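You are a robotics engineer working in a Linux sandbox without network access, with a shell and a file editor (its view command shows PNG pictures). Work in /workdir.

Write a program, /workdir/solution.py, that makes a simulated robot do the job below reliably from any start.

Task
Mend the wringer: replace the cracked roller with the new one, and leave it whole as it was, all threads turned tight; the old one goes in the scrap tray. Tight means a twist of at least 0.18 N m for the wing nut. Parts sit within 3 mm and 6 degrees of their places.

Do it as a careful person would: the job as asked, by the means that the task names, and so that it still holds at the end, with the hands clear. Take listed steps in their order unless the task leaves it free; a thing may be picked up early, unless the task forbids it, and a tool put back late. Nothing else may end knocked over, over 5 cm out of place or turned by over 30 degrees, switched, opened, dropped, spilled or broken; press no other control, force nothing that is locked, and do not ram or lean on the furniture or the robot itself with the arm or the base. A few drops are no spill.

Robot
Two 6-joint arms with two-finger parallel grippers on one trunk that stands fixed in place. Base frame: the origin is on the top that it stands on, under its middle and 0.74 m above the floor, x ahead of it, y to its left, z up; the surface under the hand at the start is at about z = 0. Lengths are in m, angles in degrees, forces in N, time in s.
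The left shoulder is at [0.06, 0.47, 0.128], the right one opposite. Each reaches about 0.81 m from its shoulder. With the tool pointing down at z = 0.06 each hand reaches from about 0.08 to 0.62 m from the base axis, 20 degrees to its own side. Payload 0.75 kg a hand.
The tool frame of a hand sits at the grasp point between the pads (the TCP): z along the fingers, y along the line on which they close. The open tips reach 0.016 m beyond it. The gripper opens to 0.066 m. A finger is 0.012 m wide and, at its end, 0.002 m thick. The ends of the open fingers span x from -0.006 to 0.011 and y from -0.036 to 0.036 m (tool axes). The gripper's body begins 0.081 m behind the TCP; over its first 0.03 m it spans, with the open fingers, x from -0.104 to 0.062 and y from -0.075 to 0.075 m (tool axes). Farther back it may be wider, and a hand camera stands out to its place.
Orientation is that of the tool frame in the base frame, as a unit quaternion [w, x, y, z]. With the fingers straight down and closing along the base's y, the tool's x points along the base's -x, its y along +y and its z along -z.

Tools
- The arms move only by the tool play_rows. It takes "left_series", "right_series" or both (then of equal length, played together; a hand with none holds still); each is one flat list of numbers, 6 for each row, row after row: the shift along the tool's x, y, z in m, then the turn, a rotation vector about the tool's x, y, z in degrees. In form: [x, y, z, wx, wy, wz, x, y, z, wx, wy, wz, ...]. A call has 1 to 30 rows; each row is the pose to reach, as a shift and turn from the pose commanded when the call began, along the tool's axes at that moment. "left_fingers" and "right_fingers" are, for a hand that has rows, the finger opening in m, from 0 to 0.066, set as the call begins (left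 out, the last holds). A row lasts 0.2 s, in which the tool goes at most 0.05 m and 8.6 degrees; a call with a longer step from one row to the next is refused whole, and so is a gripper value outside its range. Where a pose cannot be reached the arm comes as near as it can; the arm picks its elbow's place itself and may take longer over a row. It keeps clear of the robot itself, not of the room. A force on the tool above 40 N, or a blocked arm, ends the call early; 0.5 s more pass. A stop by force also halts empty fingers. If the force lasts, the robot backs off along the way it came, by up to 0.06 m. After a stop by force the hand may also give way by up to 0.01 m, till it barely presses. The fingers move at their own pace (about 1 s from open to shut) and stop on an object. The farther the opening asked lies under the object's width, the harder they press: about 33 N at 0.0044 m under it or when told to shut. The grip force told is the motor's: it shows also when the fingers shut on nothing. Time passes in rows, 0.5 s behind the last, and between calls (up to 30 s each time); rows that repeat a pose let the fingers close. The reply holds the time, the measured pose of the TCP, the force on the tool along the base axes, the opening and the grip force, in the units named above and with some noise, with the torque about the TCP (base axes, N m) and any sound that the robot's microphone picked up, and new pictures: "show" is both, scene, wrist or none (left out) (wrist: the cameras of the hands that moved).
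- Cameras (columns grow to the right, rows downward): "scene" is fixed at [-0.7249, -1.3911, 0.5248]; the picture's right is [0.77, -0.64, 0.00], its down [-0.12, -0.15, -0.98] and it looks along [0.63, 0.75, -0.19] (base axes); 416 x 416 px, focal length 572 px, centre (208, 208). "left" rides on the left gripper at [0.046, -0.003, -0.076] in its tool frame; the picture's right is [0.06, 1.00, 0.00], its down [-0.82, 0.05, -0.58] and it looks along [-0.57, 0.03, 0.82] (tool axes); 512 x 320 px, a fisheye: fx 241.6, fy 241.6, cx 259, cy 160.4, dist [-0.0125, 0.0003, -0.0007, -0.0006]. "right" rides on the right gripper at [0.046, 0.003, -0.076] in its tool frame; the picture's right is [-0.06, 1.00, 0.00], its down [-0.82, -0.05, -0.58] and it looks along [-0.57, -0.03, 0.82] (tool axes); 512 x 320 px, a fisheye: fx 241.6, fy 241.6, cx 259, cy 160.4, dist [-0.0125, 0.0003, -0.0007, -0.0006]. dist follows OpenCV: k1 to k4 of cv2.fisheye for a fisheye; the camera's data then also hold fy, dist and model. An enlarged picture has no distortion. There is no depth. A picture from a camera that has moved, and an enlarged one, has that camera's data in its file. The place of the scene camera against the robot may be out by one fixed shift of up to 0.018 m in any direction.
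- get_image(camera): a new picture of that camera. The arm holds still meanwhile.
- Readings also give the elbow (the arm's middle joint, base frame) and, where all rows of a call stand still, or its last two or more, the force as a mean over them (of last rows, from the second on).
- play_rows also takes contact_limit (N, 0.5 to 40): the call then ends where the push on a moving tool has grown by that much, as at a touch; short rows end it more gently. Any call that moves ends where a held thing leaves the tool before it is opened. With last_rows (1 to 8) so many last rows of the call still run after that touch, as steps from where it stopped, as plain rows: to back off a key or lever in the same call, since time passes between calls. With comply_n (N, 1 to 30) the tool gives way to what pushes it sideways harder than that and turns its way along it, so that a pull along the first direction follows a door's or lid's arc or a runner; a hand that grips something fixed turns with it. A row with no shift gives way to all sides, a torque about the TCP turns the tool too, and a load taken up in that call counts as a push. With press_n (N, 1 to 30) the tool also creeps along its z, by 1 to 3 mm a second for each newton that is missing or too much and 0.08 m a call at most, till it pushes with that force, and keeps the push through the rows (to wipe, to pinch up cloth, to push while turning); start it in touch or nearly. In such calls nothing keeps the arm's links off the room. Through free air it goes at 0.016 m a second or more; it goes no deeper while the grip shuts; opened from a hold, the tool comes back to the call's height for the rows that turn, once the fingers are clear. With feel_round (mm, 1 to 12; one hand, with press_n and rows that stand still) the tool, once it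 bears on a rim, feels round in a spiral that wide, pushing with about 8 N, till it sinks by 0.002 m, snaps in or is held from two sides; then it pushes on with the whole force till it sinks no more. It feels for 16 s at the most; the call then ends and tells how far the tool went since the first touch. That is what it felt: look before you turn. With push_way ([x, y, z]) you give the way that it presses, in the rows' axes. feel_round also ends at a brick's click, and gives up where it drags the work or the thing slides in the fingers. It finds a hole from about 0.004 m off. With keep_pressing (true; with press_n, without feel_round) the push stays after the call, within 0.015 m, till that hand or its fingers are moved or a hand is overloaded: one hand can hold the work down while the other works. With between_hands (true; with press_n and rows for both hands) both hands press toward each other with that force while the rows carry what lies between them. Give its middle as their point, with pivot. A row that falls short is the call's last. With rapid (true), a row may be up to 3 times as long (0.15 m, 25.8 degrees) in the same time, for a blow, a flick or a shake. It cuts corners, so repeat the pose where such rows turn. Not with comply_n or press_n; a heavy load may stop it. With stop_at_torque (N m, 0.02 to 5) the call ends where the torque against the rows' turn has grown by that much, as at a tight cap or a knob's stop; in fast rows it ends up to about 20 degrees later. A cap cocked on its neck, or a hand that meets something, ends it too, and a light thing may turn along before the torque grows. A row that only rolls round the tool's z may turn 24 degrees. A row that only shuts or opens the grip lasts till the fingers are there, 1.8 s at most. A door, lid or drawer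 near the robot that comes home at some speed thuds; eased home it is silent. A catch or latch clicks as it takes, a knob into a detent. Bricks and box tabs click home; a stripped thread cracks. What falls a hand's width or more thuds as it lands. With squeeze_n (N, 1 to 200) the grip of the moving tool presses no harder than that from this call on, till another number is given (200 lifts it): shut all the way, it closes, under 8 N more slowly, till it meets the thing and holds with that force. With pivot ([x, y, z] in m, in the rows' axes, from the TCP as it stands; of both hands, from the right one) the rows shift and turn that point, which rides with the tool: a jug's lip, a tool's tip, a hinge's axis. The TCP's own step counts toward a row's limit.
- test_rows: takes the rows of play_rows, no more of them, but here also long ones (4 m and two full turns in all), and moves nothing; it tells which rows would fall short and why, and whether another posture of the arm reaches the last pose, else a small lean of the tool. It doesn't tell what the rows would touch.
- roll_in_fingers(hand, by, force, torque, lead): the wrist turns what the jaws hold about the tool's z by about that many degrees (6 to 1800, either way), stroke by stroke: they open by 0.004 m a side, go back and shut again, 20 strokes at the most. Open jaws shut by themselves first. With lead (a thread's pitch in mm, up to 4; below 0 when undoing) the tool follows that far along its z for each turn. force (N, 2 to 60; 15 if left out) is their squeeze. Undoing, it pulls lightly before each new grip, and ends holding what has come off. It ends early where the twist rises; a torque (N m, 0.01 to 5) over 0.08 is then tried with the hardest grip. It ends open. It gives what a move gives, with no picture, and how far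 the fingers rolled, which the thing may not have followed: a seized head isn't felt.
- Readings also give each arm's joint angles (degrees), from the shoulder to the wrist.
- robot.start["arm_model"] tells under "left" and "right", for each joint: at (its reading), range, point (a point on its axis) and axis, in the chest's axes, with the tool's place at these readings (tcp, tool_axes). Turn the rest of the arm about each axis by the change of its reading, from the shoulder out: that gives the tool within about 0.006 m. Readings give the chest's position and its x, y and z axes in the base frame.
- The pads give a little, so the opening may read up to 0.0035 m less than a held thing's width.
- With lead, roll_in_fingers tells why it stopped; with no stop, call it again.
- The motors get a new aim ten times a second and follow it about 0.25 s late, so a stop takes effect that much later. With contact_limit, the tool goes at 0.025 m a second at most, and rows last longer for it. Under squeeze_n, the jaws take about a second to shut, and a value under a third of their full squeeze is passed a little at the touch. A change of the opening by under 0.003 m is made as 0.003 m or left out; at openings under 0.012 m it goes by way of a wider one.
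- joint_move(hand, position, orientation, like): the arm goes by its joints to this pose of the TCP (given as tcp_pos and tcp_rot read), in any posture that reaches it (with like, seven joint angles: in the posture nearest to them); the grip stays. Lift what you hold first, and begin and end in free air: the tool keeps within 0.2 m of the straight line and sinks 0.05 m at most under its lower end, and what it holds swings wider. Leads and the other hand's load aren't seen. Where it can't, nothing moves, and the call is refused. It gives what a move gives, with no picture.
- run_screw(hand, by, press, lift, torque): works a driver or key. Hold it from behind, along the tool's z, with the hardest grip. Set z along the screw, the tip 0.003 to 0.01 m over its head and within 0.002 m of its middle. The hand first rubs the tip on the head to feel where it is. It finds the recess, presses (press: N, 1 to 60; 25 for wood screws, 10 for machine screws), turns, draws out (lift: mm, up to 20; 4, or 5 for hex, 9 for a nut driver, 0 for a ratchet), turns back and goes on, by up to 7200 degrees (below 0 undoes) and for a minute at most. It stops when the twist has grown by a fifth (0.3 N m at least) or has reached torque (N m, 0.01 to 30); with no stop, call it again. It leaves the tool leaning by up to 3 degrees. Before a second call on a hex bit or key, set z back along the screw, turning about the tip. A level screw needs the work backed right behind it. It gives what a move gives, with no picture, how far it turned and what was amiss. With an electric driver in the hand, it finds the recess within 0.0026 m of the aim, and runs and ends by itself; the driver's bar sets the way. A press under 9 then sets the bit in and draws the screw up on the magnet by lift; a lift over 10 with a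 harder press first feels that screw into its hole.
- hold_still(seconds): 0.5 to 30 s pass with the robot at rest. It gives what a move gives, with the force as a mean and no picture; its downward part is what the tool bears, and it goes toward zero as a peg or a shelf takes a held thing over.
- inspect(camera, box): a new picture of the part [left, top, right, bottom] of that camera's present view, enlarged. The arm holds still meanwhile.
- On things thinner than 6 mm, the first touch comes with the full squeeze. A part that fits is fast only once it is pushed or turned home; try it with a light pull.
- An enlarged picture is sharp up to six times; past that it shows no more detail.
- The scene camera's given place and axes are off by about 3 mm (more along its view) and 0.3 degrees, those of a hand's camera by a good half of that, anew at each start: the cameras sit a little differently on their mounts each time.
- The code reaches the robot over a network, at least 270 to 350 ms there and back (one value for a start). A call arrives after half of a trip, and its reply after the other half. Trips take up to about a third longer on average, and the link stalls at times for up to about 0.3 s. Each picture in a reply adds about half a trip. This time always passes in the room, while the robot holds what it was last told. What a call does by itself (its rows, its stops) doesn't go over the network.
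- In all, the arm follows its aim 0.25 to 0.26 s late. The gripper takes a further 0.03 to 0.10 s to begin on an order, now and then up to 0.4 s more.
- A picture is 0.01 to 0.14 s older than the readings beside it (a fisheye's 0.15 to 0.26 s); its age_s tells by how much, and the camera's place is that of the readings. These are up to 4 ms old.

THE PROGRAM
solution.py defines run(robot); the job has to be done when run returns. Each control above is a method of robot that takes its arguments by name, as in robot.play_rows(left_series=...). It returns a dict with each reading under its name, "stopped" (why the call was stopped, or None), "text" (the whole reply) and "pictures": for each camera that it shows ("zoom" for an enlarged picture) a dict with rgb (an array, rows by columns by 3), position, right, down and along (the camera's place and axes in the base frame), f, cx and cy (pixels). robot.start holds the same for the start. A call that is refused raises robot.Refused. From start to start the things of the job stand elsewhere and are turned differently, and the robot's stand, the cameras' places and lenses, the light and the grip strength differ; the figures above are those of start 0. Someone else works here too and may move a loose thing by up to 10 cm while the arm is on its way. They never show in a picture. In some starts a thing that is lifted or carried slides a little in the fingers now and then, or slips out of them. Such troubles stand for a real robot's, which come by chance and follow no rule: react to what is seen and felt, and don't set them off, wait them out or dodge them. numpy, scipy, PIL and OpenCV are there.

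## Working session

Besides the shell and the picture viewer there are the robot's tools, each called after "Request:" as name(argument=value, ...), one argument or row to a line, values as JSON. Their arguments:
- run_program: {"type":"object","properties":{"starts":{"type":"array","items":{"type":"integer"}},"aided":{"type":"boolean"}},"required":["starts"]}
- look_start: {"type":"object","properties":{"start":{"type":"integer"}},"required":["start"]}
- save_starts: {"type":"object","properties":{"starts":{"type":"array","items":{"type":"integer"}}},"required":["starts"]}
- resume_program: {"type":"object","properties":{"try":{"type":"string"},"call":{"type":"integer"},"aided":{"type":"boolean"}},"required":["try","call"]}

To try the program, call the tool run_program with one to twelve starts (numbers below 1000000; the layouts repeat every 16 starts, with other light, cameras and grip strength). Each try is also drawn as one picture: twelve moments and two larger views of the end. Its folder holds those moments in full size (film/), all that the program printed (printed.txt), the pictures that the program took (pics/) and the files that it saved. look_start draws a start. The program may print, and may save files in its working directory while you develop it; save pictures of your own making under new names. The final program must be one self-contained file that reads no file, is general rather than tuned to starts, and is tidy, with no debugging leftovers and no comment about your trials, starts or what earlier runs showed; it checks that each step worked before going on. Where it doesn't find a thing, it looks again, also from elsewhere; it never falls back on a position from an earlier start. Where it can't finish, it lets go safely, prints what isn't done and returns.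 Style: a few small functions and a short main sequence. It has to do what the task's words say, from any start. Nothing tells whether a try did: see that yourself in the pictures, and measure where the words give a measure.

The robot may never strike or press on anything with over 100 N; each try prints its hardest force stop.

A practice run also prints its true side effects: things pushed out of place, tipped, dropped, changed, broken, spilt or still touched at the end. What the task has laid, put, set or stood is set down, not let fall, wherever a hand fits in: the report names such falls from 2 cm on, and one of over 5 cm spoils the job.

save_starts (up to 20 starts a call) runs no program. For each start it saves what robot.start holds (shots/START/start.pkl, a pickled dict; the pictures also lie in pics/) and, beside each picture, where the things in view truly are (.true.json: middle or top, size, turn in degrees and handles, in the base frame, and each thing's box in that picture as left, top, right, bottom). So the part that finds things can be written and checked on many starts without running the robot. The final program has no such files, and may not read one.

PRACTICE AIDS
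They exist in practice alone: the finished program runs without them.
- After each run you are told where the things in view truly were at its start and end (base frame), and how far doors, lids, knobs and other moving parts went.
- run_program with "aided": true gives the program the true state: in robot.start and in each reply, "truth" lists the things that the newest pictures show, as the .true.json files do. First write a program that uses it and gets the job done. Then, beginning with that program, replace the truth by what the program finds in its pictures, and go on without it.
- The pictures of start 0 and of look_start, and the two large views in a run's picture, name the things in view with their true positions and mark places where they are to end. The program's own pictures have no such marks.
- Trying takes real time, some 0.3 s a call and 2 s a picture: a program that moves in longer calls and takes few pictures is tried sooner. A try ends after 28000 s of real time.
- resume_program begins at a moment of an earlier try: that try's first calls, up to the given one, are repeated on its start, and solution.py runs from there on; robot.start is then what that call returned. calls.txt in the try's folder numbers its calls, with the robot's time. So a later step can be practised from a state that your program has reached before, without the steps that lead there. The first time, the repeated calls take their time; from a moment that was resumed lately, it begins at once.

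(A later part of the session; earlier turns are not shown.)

Request:
run_program(
  starts=[16,18,19,20,22,23,25,26,27,28,30,31],
  aided=true,
)

```text
start 16: the program ran to its end; ended at 835 s after 418 calls; force stops 0; side effects: wr roller is still touched; picture: runs/021_start16/film.png
truly, at the start (base frame, m): new roller middle [0.311, 0.174, 0.028], turned 35.0 degrees; pressure bar middle [0.31, -0.06, 0.165], turned -90.0 degrees; sprung bearing middle [0.31, 0.071, 0.13], turned -90.0 degrees; sprung bearing middle [0.31, -0.192, 0.13], turned -90.0 degrees; wing nut middle [0.31, 0.1, 0.184], turned -90.0 degrees; wing nut middle [0.31, -0.22, 0.184], turned -90.0 degrees; cracked roller middle [0.31, -0.06, 0.102], turned -90.0 degrees; scrap top [0.36, -0.39, 0.004], turned -90.0 degrees; wringer handwheel middle [0.31, -0.09, 0.057], turned to 0.0 degrees (shut 0.0, open 360.0); roller cradle middle [0.379, 0.241, 0.021], turned 1.0 degrees; wringer leaflet middle [0.587, -0.032, 0.133], turned -95.0 degrees; scrap tray middle [0.36, -0.39, 0.015], turned -90.0 degrees
truly, at the end (base frame, m): new roller middle [0.309, -0.064, 0.133], turned 88.0 degrees; pressure bar middle [0.131, -0.136, 0.008], turned -90.0 degrees; sprung bearing middle [0.13, 0.14, 0.026], turned -90.0 degrees; sprung bearing middle [0.43, -0.278, 0.026], turned -90.0 degrees; wing nut middle [0.171, 0.217, 0.011], turned -90.0 degrees; wing nut middle [0.292, -0.52, 0.011], turned -91.0 degrees; cracked roller middle [0.362, -0.39, 0.027], turned -180.0 degrees; scrap top [0.361, -0.389, 0.004], turned -90.0 degrees; wringer handwheel middle [0.31, -0.09, 0.057], turned to 0.0 degrees (shut 0.0, open 360.0); scrap tray middle [0.361, -0.389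, 0.015], turned -90.0 degrees; wringer leaflet middle [0.587, -0.032, 0.133], turned -95.0 degrees; roller cradle middle [0.379, 0.241, 0.021], turned 1.0 degrees
truly, parts that move: wringer handwheel turns from 0 (shut) to 360 (open) degrees: 0 at the start, 0 to 0 on the way, 0 at the end
reached step 7 calls 418 real 839 s cpu 65
the left hand has no clear way @ 418 | the left hand has no clear way @ 418 | the left hand has no clear way @ 418 | the left hand has no clear way @ 418 | the left hand has no clear way @ 418 | the left hand has no clear way @ 418 | Traceback (most recent call last): | sol.Trouble: the new roller could not be moved

start 18: the program ran to its end; ended at 540 s after 267 calls; force stops 0; side effects: none; picture: runs/021_start18/film.png
truly, at the start (base frame, m): new roller middle [0.285, 0.117, 0.028], turned -135.0 degrees; pressure bar middle [0.31, -0.11, 0.165], turned -90.0 degrees; sprung bearing middle [0.31, 0.021, 0.13], turned -90.0 degrees; sprung bearing middle [0.31, -0.242, 0.13], turned -90.0 degrees; wing nut middle [0.31, 0.05, 0.184], turned -90.0 degrees; wing nut middle [0.31, -0.27, 0.184], turned -90.0 degrees; cracked roller middle [0.31, -0.11, 0.102], turned -90.0 degrees; scrap top [0.36, -0.44, 0.004], turned -90.0 degrees; wringer handwheel middle [0.31, -0.14, 0.057], turned to 0.0 degrees (shut 0.0, open 360.0); wringer leaflet middle [0.535, -0.097, 0.133], turned -84.0 degrees; roller cradle middle [0.317, 0.201, 0.021], turned 6.0 degrees; scrap tray middle [0.36, -0.44, 0.015], turned -90.0 degrees
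truly, at the end (base frame, m): new roller middle [0.285, 0.117, 0.028], turned -135.0 degrees; pressure bar middle [0.31, -0.11, 0.165], turned -90.0 degrees; sprung bearing middle [0.31, 0.021, 0.13], turned -90.0 degrees; sprung bearing middle [0.31, -0.242, 0.13], turned -90.0 degrees; wing nut middle [0.13, 0.147, 0.011], turned -84.0 degrees; wing nut middle [0.195, -0.27, 0.011], turned -90.0 degrees; cracked roller middle [0.31, -0.11, 0.102], turned -90.0 degrees; wringer handwheel middle [0.31, -0.14, 0.057], turned to 0.0 degrees (shut 0.0, open 360.0); roller cradle middle [0.317, 0.201, 0.021], turned 6.0 degrees; scrap tray middle [0.36, -0.44, 0.015], turned -90.0 degrees; wringer leaflet middle [0.535, -0.097, 0.133], turned -84.0 degrees
truly, parts that move: wringer handwheel turns from 0 (shut) to 360 (open) degrees: 0 at the start, 0 to 0 on the way, 0 at the end
reached step 3 calls 267 real 563 s cpu 48
no hand can move the pressure bar @ 267 | no hand can move the pressure bar @ 267 | no hand can move the pressure bar @ 267 | no hand can move the pressure bar @ 267 | no hand can move the pressure bar @ 267 | no hand can move the pressure bar @ 267 | Traceback (most recent call last): | sol.Trouble: the pressure bar could not be moved

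start 19: the program ran to its end; ended at 521 s after 259 calls; force stops 0; side effects: none; picture: runs/021_start19/film.png
truly, at the start (base frame, m): new roller middle [0.259, 0.102, 0.023], turned -157.0 degrees; pressure bar middle [0.31, -0.11, 0.165], turned -90.0 degrees; sprung bearing middle [0.31, 0.021, 0.13], turned -90.0 degrees; sprung bearing middle [0.31, -0.242, 0.13], turned -90.0 degrees; wing nut middle [0.31, 0.05, 0.184], turned -90.0 degrees; wing nut middle [0.31, -0.27, 0.184], turned -90.0 degrees; cracked roller middle [0.31, -0.11, 0.102], turned -90.0 degrees; scrap top [0.36, -0.44, 0.004], turned -90.0 degrees; wringer handwheel middle [0.31, -0.14, 0.057], turned to 0.0 degrees (shut 0.0, open 360.0); wringer leaflet middle [0.583, -0.108, 0.133], turned -88.0 degrees; roller cradle middle [0.291, 0.218, 0.021], turned 21.0 degrees; scrap tray middle [0.36, -0.44, 0.015], turned -90.0 degrees
truly, at the end (base frame, m): new roller middle [0.259, 0.102, 0.023], turned -157.0 degrees; pressure bar middle [0.31, -0.11, 0.165], turned -90.0 degrees; sprung bearing middle [0.31, 0.021, 0.13], turned -90.0 degrees; sprung bearing middle [0.31, -0.242, 0.13], turned -90.0 degrees; wing nut middle [0.111, 0.149, 0.011], turned -90.0 degrees; wing nut middle [0.192, -0.271, 0.011], turned -90.0 degrees; cracked roller middle [0.31, -0.11, 0.102], turned -90.0 degrees; scrap top [0.36, -0.44, 0.004], turned -90.0 degrees; wringer handwheel middle [0.31, -0.14, 0.057], turned to 0.0 degrees (shut 0.0, open 360.0); roller cradle middle [0.291, 0.218, 0.021], turned 21.0 degrees; scrap tray middle [0.36, -0.44, 0.015], turned -90.0 degrees; wringer leaflet middle [0.583, -0.108, 0.133], turned -88.0 degrees
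truly, parts that move: wringer handwheel turns from 0 (shut) to 360 (open) degrees: 0 at the start, 0 to 0 on the way, 0 at the end
reached step 3 calls 259 real 543 s cpu 46
no hand can move the pressure bar @ 259 | no hand can move the pressure bar @ 259 | no hand can move the pressure bar @ 259 | no hand can move the pressure bar @ 259 | no hand can move the pressure bar @ 259 | no hand can move the pressure bar @ 259 | Traceback (most recent call last): | sol.Trouble: the pressure bar could not be moved

start 20: the program ran to its end; ended at 1648 s after 821 calls; force stops 0; side effects: none; picture: runs/021_start20/film.png
truly, at the start (base frame, m): new roller middle [0.14, 0.133, 0.023], turned 45.0 degrees; pressure bar middle [0.26, -0.01, 0.165], turned -90.0 degrees; sprung bearing middle [0.26, 0.122, 0.13], turned -90.0 degrees; wing nut middle [0.26, 0.15, 0.184], turned -90.0 degrees; wing nut middle [0.26, -0.17, 0.184], turned -90.0 degrees; cracked roller middle [0.26, -0.01, 0.102], turned -90.0 degrees; scrap top [0.31, -0.34, 0.004], turned -90.0 degrees; wringer handwheel middle [0.26, -0.04, 0.057], turned to 0.0 degrees (shut 0.0, open 360.0); scrap tray middle [0.31, -0.34, 0.015], turned -90.0 degrees; wringer leaflet middle [0.508, 0.092, 0.133], turned -79.0 degrees; roller cradle middle [0.195, 0.255, 0.021], turned 15.0 degrees
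truly, at the end (base frame, m): new roller middle [0.26, -0.011, 0.102], turned -90.0 degrees; pressure bar middle [0.261, -0.009, 0.165], turned -90.0 degrees; sprung bearing middle [0.26, 0.122, 0.13], turned -92.0 degrees; sprung bearing middle [0.26, -0.141, 0.13], turned -91.0 degrees; wing nut middle [0.26, 0.15, 0.184], turned -135.0 degrees; wing nut middle [0.26, -0.17, 0.184], turned 144.0 degrees; cracked roller middle [0.311, -0.339, 0.027], turned 180.0 degrees; scrap top [0.311, -0.34, 0.004], turned -90.0 degrees; scrap tray middle [0.311, -0.34, 0.015], turned -90.0 degrees; roller cradle middle [0.195, 0.255, 0.021], turned 15.0 degrees; wringer handwheel middle [0.26, -0.04, 0.057], turned to 0.0 degrees (shut 0.0, open 360.0); wringer leaflet middle [0.508, 0.092, 0.133], turned -79.0 degrees
truly, parts that move: wringer handwheel turns from 0 (shut) to 360 (open) degrees: 0 at the start, 0 to 0 on the way, 0 at the end
reached step 14 calls 821 real 1465 s cpu 86
the left hand was stopped on its way @ 136 | the left wing nut did not go home @ 521 | the right wing nut did not go home @ 655 | the right wing nut did not go home @ 669 | the right wing nut did not go home @ 683

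start 22: the program ran to its end; ended at 1894 s after 904 calls; force stops 0; side effects: none; picture: runs/021_start22/film.png
truly, at the start (base frame, m): new roller middle [0.228, 0.06, 0.023], turned 83.0 degrees; pressure bar middle [0.31, -0.06, 0.165], turned -90.0 degrees; sprung bearing middle [0.31, 0.071, 0.13], turned -90.0 degrees; sprung bearing middle [0.31, -0.192, 0.13], turned -90.0 degrees; wing nut middle [0.31, 0.1, 0.184], turned -90.0 degrees; wing nut middle [0.31, -0.22, 0.184], turned -90.0 degrees; cracked roller middle [0.31, -0.06, 0.102], turned -90.0 degrees; scrap top [0.36, -0.39, 0.004], turned -90.0 degrees; wringer handwheel middle [0.31, -0.09, 0.057], turned to 0.0 degrees (shut 0.0, open 360.0); roller cradle middle [0.35, 0.24, 0.021], turned 0.0 degrees; wringer leaflet middle [0.586, -0.103, 0.133], turned -95.0 degrees; scrap tray middle [0.36, -0.39, 0.015], turned -90.0 degrees
truly, at the end (base frame, m): new roller middle [0.31, -0.059, 0.102], turned 90.0 degrees; pressure bar middle [0.311, -0.06, 0.165], turned -90.0 degrees; sprung bearing middle [0.31, 0.071, 0.13], turned -90.0 degrees; sprung bearing middle [0.31, -0.191, 0.13], turned -89.0 degrees; wing nut middle [0.31, 0.1, 0.184], turned 33.0 degrees; wing nut middle [0.31, -0.22, 0.184], turned -45.0 degrees; cracked roller middle [0.364, -0.389, 0.027], turned -180.0 degrees; scrap top [0.362, -0.389, 0.004], turned -90.0 degrees; scrap tray middle [0.362, -0.389, 0.015], turned -90.0 degrees; roller cradle middle [0.35, 0.24, 0.021], turned 0.0 degrees; wringer handwheel middle [0.31, -0.09, 0.057], turned to 0.0 degrees (shut 0.0, open 360.0)
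truly, parts that move: wringer handwheel turns from 0 (shut) to 360 (open) degrees: 0 at the start, 0 to 0 on the way, 0 at the end
reached step 14 calls 904 real 1634 s cpu 94
the right wing nut did not go home @ 692 | the right wing nut did not go home @ 707 | the right wing nut did not go home @ 721 | the right hand has nowhere to put the right wing nut @ 721 | the right wing nut did not go home @ 732 | the right wing nut did not go home @ 744 | the right wing nut did not go home @ 758

start 23: the program ran to its end; ended at 1043 s after 478 calls; force stops 0; side effects: none; picture: runs/021_start23/film.png
truly, at the start (base frame, m): new roller middle [0.154, 0.143, 0.023], turned 25.0 degrees; pressure bar middle [0.31, -0.06, 0.165], turned -90.0 degrees; sprung bearing middle [0.31, 0.071, 0.13], turned -90.0 degrees; sprung bearing middle [0.31, -0.192, 0.13], turned -90.0 degrees; wing nut middle [0.31, 0.1, 0.184], turned -90.0 degrees; wing nut middle [0.31, -0.22, 0.184], turned -90.0 degrees; cracked roller middle [0.31, -0.06, 0.102], turned -90.0 degrees; scrap top [0.36, -0.39, 0.004], turned -90.0 degrees; wringer handwheel middle [0.31, -0.09, 0.057], turned to 0.0 degrees (shut 0.0, open 360.0); roller cradle middle [0.295, 0.236, 0.021], turned -14.0 degrees; wringer leaflet middle [0.59, -0.028, 0.133], turned -95.0 degrees; scrap tray middle [0.36, -0.39, 0.015], turned -90.0 degrees
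truly, at the end (base frame, m): new roller middle [0.154, 0.143, 0.023], turned 25.0 degrees; pressure bar middle [0.13, -0.138, 0.008], turned -90.0 degrees; sprung bearing middle [0.273, 0.339, 0.026], turned -92.0 degrees; sprung bearing middle [0.482, -0.308, 0.01], turned -142.0 degrees; wing nut middle [0.091, 0.219, 0.011], turned -89.0 degrees; cracked roller middle [0.31, -0.06, 0.102], turned -90.0 degrees; scrap top [0.36, -0.392, 0.004], turned -91.0 degrees; scrap tray middle [0.36, -0.392, 0.015], turned -91.0 degrees; wringer handwheel middle [0.31, -0.09, 0.057], turned to 0.0 degrees (shut 0.0, open 360.0); roller cradle middle [0.295, 0.236, 0.021], turned -14.0 degrees; wringer leaflet middle [0.59, -0.028, 0.133], turned -95.0 degrees
truly, parts that move: wringer handwheel turns from 0 (shut) to 360 (open) degrees: 0 at the start, 0 to 0 on the way, 0 at the end
reached step 5 calls 478 real 927 s cpu 80
the fingers did not get the right bearing @ 412 | the right bearing is not where it was @ 419 | the fingers did not get the right bearing @ 433 | the fingers did not get the right bearing @ 446 | the fingers did not get the right bearing @ 460 | the fingers did not get the right bearing @ 474 | Traceback (most recent call last): | sol.Trouble: the right bearing could not be moved

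start 25: the program ran to its end; ended at 523 s after 267 calls; force stops 0; side effects: none; picture: runs/021_start25/film.png
truly, at the start (base frame, m): new roller middle [0.232, 0.054, 0.023], turned 86.0 degrees; pressure bar middle [0.31, -0.06, 0.165], turned -90.0 degrees; sprung bearing middle [0.31, 0.071, 0.13], turned -90.0 degrees; sprung bearing middle [0.31, -0.192, 0.13], turned -90.0 degrees; wing nut middle [0.31, 0.1, 0.184], turned -90.0 degrees; wing nut middle [0.31, -0.22, 0.184], turned -90.0 degrees; cracked roller middle [0.31, -0.06, 0.102], turned -90.0 degrees; scrap top [0.36, -0.39, 0.004], turned -90.0 degrees; wringer handwheel middle [0.31, -0.09, 0.057], turned to 0.0 degrees (shut 0.0, open 360.0); wringer leaflet middle [0.509, -0.089, 0.133], turned -92.0 degrees; roller cradle middle [0.35, 0.24, 0.021], turned 0.0 degrees; scrap tray middle [0.36, -0.39, 0.015], turned -90.0 degrees
truly, at the end (base frame, m): new roller middle [0.232, 0.054, 0.023], turned 86.0 degrees; pressure bar middle [0.31, -0.06, 0.165], turned -90.0 degrees; sprung bearing middle [0.31, 0.071, 0.13], turned -90.0 degrees; sprung bearing middle [0.31, -0.192, 0.13], turned -90.0 degrees; wing nut middle [0.15, 0.225, 0.011], turned -90.0 degrees; wing nut middle [0.254, -0.361, 0.013], turned 42.0 degrees; cracked roller middle [0.31, -0.06, 0.102], turned -90.0 degrees; scrap top [0.36, -0.39, 0.004], turned -90.0 degrees; scrap tray middle [0.36, -0.39, 0.015], turned -90.0 degrees; roller cradle middle [0.35, 0.24, 0.021], turned 0.0 degrees; wringer handwheel middle [0.31, -0.09, 0.057], turned to -0.1 degrees (shut 0.0, open 360.0); wringer leaflet middle [0.509, -0.089, 0.133], turned -92.0 degrees
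truly, parts that move: wringer handwheel turns from 0 (shut) to 360 (open) degrees: 0 at the start, -0.1 to 0 on the way, -0.1 at the end
reached step 2 calls 267 real 547 s cpu 46
the left hand was stopped on its way @ 144 | the right wing nut has slipped out of the fingers @ 250 | Traceback (most recent call last): | sol.Lost: the right wing nut has slipped out of the fingers | During handling of the above exception, another exception occurred: | Traceback (most recent call last): | sol.Trouble: the right wing nut is nowhere to be seen

start 26: the program ran to its end; ended at 1718 s after 832 calls; force stops 0; side effects: none; picture: runs/021_start26/film.png
truly, at the start (base frame, m): new roller middle [0.289, 0.228, 0.029], turned 122.0 degrees; pressure bar middle [0.31, -0.06, 0.165], turned -90.0 degrees; sprung bearing middle [0.31, 0.071, 0.13], turned -90.0 degrees; sprung bearing middle [0.31, -0.192, 0.13], turned -90.0 degrees; wing nut middle [0.31, 0.1, 0.184], turned -90.0 degrees; wing nut middle [0.31, -0.22, 0.184], turned -90.0 degrees; cracked roller middle [0.31, -0.06, 0.102], turned -90.0 degrees; scrap top [0.36, -0.39, 0.004], turned -90.0 degrees; wringer handwheel middle [0.31, -0.09, 0.057], turned to 0.0 degrees (shut 0.0, open 360.0); roller cradle middle [0.321, 0.277, 0.021], turned -2.0 degrees; wringer leaflet middle [0.565, -0.039, 0.133], turned -98.0 degrees; scrap tray middle [0.36, -0.39, 0.015], turned -90.0 degrees
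truly, at the end (base frame, m): new roller middle [0.31, -0.06, 0.102], turned -90.0 degrees; pressure bar middle [0.31, -0.059, 0.165], turned -90.0 degrees; sprung bearing middle [0.311, 0.071, 0.13], turned -90.0 degrees; sprung bearing middle [0.31, -0.191, 0.13], turned -90.0 degrees; wing nut middle [0.31, 0.1, 0.184], turned 32.0 degrees; wing nut middle [0.31, -0.22, 0.184], turned 122.0 degrees; cracked roller middle [0.364, -0.389, 0.027], turned 180.0 degrees; scrap top [0.361, -0.389, 0.004], turned -90.0 degrees; scrap tray middle [0.361, -0.389, 0.015], turned -90.0 degrees; roller cradle middle [0.321, 0.277, 0.021], turned -2.0 degrees; wringer handwheel middle [0.31, -0.09, 0.057], turned to 0.0 degrees (shut 0.0, open 360.0)
truly, parts that move: wringer handwheel turns from 0 (shut) to 360 (open) degrees: 0 at the start, 0 to 0 on the way, 0 at the end
reached step 14 calls 832 real 1499 s cpu 90
the right bearing did not go home @ 465 | the pressure bar has slipped out of the fingers @ 494 | the right wing nut did not go home @ 691 | the right wing nut did not go home @ 706

start 27: the program ran to its end; ended at 1622 s after 791 calls; force stops 0; side effects: none; picture: runs/021_start27/film.png
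truly, at the start (base frame, m): new roller middle [0.226, 0.201, 0.031], turned -33.0 degrees; pressure bar middle [0.31, -0.11, 0.165], turned -90.0 degrees; sprung bearing middle [0.31, 0.021, 0.13], turned -90.0 degrees; wing nut middle [0.31, 0.05, 0.184], turned -90.0 degrees; wing nut middle [0.31, -0.27, 0.184], turned -90.0 degrees; cracked roller middle [0.31, -0.11, 0.102], turned -90.0 degrees; scrap top [0.36, -0.44, 0.004], turned -90.0 degrees; wringer handwheel middle [0.31, -0.14, 0.057], turned to 0.0 degrees (shut 0.0, open 360.0); wringer leaflet middle [0.492, -0.12, 0.133], turned -91.0 degrees; roller cradle middle [0.28, 0.219, 0.021], turned 11.0 degrees; scrap tray middle [0.36, -0.44, 0.015], turned -90.0 degrees
truly, at the end (base frame, m): new roller middle [0.31, -0.111, 0.102], turned 90.0 degrees; pressure bar middle [0.309, -0.109, 0.165], turned -90.0 degrees; sprung bearing middle [0.31, 0.022, 0.13], turned -90.0 degrees; wing nut middle [0.31, 0.05, 0.184], turned 40.0 degrees; wing nut middle [0.31, -0.27, 0.184], turned 122.0 degrees; cracked roller middle [0.368, -0.44, 0.027], turned -180.0 degrees; scrap top [0.362, -0.44, 0.004], turned -90.0 degrees; scrap tray middle [0.362, -0.44, 0.015], turned -90.0 degrees; roller cradle middle [0.28, 0.22, 0.021], turned 10.0 degrees; wringer handwheel middle [0.31, -0.14, 0.057], turned to 0.0 degrees (shut 0.0, open 360.0); wringer leaflet middle [0.492, -0.12, 0.133], turned -91.0 degrees
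truly, parts that move: wringer handwheel turns from 0 (shut) to 360 (open) degrees: 0 at the start, 0 to 0 on the way, 0 at the end
reached step 14 calls 791 real 1488 s cpu 122
the new roller cannot be made out in the hand @ 373 | the new roller cannot be made out in the hand @ 379 | the new roller cannot be made out in the hand @ 385

start 28: the program ran to its end; ended at 1623 s after 799 calls; force stops 0; side effects: none; picture: runs/021_start28/film.png
truly, at the start (base frame, m): new roller middle [0.204, 0.224, 0.031], turned -15.0 degrees; pressure bar middle [0.31, -0.06, 0.165], turned -90.0 degrees; sprung bearing middle [0.31, 0.071, 0.13], turned -90.0 degrees; sprung bearing middle [0.31, -0.192, 0.13], turned -90.0 degrees; wing nut middle [0.31, 0.1, 0.184], turned -90.0 degrees; wing nut middle [0.31, -0.22, 0.184], turned -90.0 degrees; cracked roller middle [0.31, -0.06, 0.102], turned -90.0 degrees; scrap top [0.36, -0.39, 0.004], turned -90.0 degrees; wringer handwheel middle [0.31, -0.09, 0.057], turned to 0.0 degrees (shut 0.0, open 360.0); wringer leaflet middle [0.512, -0.072, 0.133], turned -83.0 degrees; roller cradle middle [0.259, 0.221, 0.021], turned 10.0 degrees; scrap tray middle [0.36, -0.39, 0.015], turned -90.0 degrees
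truly, at the end (base frame, m): new roller middle [0.311, -0.062, 0.102], turned 90.0 degrees; pressure bar middle [0.31, -0.059, 0.165], turned -90.0 degrees; sprung bearing middle [0.31, 0.072, 0.13], turned -90.0 degrees; sprung bearing middle [0.309, -0.191, 0.13], turned -90.0 degrees; wing nut middle [0.31, 0.1, 0.184], turned -134.0 degrees; wing nut middle [0.31, -0.22, 0.184], turned 137.0 degrees; cracked roller middle [0.363, -0.388, 0.027], turned -179.0 degrees; scrap top [0.361, -0.39, 0.004], turned -90.0 degrees; scrap tray middle [0.361, -0.39, 0.015], turned -90.0 degrees; roller cradle middle [0.258, 0.221, 0.021], turned 10.0 degrees; wringer handwheel middle [0.31, -0.09, 0.057], turned to 0.0 degrees (shut 0.0, open 360.0); wringer leaflet middle [0.512, -0.072, 0.133], turned -83.0 degrees
truly, parts that move: wringer handwheel turns from 0 (shut) to 360 (open) degrees: 0 at the start, 0 to 0 on the way, 0 at the end
reached step 14 calls 799 real 1435 s cpu 91
the new roller did not go home @ 394 | the right wing nut did not go home @ 674

start 30: the program ran to its end; ended at 1452 s after 650 calls; force stops 0; side effects: none; picture: runs/021_start30/film.png
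truly, at the start (base frame, m): new roller middle [0.2, 0.159, 0.027], turned -141.0 degrees; pressure bar middle [0.31, -0.01, 0.165], turned -90.0 degrees; sprung bearing middle [0.31, 0.121, 0.13], turned -90.0 degrees; sprung bearing middle [0.31, -0.142, 0.13], turned -90.0 degrees; wing nut middle [0.31, 0.15, 0.184], turned -90.0 degrees; wing nut middle [0.31, -0.17, 0.184], turned -90.0 degrees; cracked roller middle [0.31, -0.01, 0.102], turned -90.0 degrees; scrap top [0.36, -0.34, 0.004], turned -90.0 degrees; wringer handwheel middle [0.31, -0.04, 0.057], turned to 0.0 degrees (shut 0.0, open 360.0); roller cradle middle [0.249, 0.254, 0.021], turned 5.0 degrees; wringer leaflet middle [0.565, -0.018, 0.133], turned -103.0 degrees; scrap tray middle [0.36, -0.34, 0.015], turned -90.0 degrees
truly, at the end (base frame, m): new roller middle [0.31, -0.009, 0.102], turned 90.0 degrees; pressure bar middle [0.311, -0.011, 0.165], turned -90.0 degrees; sprung bearing middle [0.31, 0.122, 0.13], turned -90.0 degrees; sprung bearing middle [0.31, -0.141, 0.13], turned -92.0 degrees; wing nut middle [0.289, 0.397, 0.007], turned -63.0 degrees; wing nut middle [0.151, -0.249, 0.011], turned 90.0 degrees; cracked roller middle [0.364, -0.337, 0.027], turned 0.0 degrees; scrap top [0.361, -0.34, 0.004], turned -90.0 degrees; roller cradle middle [0.249, 0.254, 0.021], turned 5.0 degrees; scrap tray middle [0.361, -0.34, 0.015], turned -90.0 degrees; wringer handwheel middle [0.31, -0.04, 0.057], turned to 0.0 degrees (shut 0.0, open 360.0)
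truly, parts that move: wringer handwheel turns from 0 (shut) to 360 (open) degrees: 0 at the start, 0 to 0 on the way, 0 at the end
reached step 11 calls 650 real 1292 s cpu 104
the left wing nut is not where it was @ 616 | the left wing nut is not where it was @ 622 | the left wing nut is not where it was @ 628 | the left wing nut is not where it was @ 634 | the left wing nut is not where it was @ 640 | the left wing nut is not where it was @ 646 | Traceback (most recent call last): | sol.Trouble: the left wing nut could not be moved

start 31: the program ran to its end; ended at 855 s after 410 calls; force stops 1, the hardest at 40 N; side effects: wr roller is still touched; picture: runs/021_start31/film.png
truly, at the start (base frame, m): new roller middle [0.137, 0.283, 0.031], turned 33.0 degrees; pressure bar middle [0.26, 0.09, 0.165], turned -90.0 degrees; sprung bearing middle [0.26, -0.042, 0.13], turned -90.0 degrees; wing nut middle [0.26, 0.25, 0.184], turned -90.0 degrees; wing nut middle [0.26, -0.07, 0.184], turned -90.0 degrees; cracked roller middle [0.26, 0.09, 0.102], turned -90.0 degrees; scrap top [0.31, -0.24, 0.004], turned -90.0 degrees; roller cradle middle [0.199, 0.312, 0.021], turned 2.0 degrees; wringer handwheel middle [0.26, 0.06, 0.057], turned to 0.0 degrees (shut 0.0, open 360.0); wringer leaflet middle [0.482, 0.083, 0.133], turned -91.0 degrees; scrap tray middle [0.31, -0.24, 0.015], turned -90.0 degrees
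truly, at the end (base frame, m): new roller middle [0.257, 0.088, 0.153], turned -91.0 degrees; pressure bar middle [0.341, 0.506, 0.008], turned -59.0 degrees; sprung bearing middle [0.143, 0.169, 0.026], turned -91.0 degrees; sprung bearing middle [0.141, -0.128, 0.026], turned -90.0 degrees; wing nut middle [0.299, 0.408, 0.011], turned 90.0 degrees; wing nut middle [0.08, -0.188, 0.011], turned 90.0 degrees; cracked roller middle [0.31, -0.239, 0.027], turned 0.0 degrees; scrap top [0.311, -0.239, 0.004], turned -90.0 degrees; wringer handwheel middle [0.26, 0.06, 0.057], turned to 0.0 degrees (shut 0.0, open 360.0); wringer leaflet middle [0.482, 0.083, 0.133], turned -91.0 degrees; scrap tray middle [0.311, -0.239, 0.015], turned -90.0 degrees; roller cradle middle [0.198, 0.314, 0.021], turned 2.0 degrees
truly, parts that move: wringer handwheel turns from 0 (shut) to 360 (open) degrees: 0 at the start, 0 to 0 on the way, 0 at the end
reached step 7 calls 410 real 862 s cpu 91
the new roller cannot be made out in the hand @ 402 | the new roller cannot be made out in the hand @ 404 | the left hand has nowhere to put the new roller @ 404 | the new roller cannot be made out in the hand @ 406 | the new roller cannot be made out in the hand @ 408 | the new roller cannot be made out in the hand @ 410 | Traceback (most recent call last): | sol.Trouble: the new roller could not be moved
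```

```bash
cd /workdir; ls dev dev/src runs | head -150; wc -l dev/src/*
```

```text
dev:
__pycache__
build.py
dbg.py
ed.py
exp.py
final.py
hand.py
kin.py
lay.py
m.png
m_left.png
m_right.png
m_scene.png
meas.py
mock.py
model.py
mont.py
mv.py
nutfit.py
old
rec.py
refine.py
show.py
sol.py
src
t1.py
t10.py
t11.py
t12.py
t13.py
t14.py
t15.py
t16.py
t17.py
t18.py
t19.py
t2.py
t20.py
t21.py
t22.py
t3.py
t4.py
t5.py
t6.py
t7.py
t8.py
t9.py
truth.py
vis.py

dev/src:
a_geometry.py
b_shapes.py
c_vision.py
d_arm.py
e_bench.py
f_moves.py
g_job.py

runs:
002_start6
003_start11
003_start2
003_start8
004_start1
005_start8
006_start8
007_start8
008_start8
009_start8
010_start8
011_start8
012_start8
013_start8
014_start8
015_start8
016_start8
017_start11
017_start14
017_start5
017_start7
018_start5
019_start1
019_start11
019_start14
019_start5
020_start16
020_start18
020_start19
020_start20
020_start22
020_start23
020_start25
020_start26
020_start27
020_start28
020_start30
020_start31
021_start16
021_start18
021_start19
021_start20
021_start22
021_start23
021_start25
021_start26
021_start27
021_start28
021_start30
021_start31
   96 dev/src/a_geometry.py
  178 dev/src/b_shapes.py
  241 dev/src/c_vision.py
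  264 dev/src/d_arm.py
  122 dev/src/e_bench.py
  283 dev/src/f_moves.py
  215 dev/src/g_job.py
 1399 total
```

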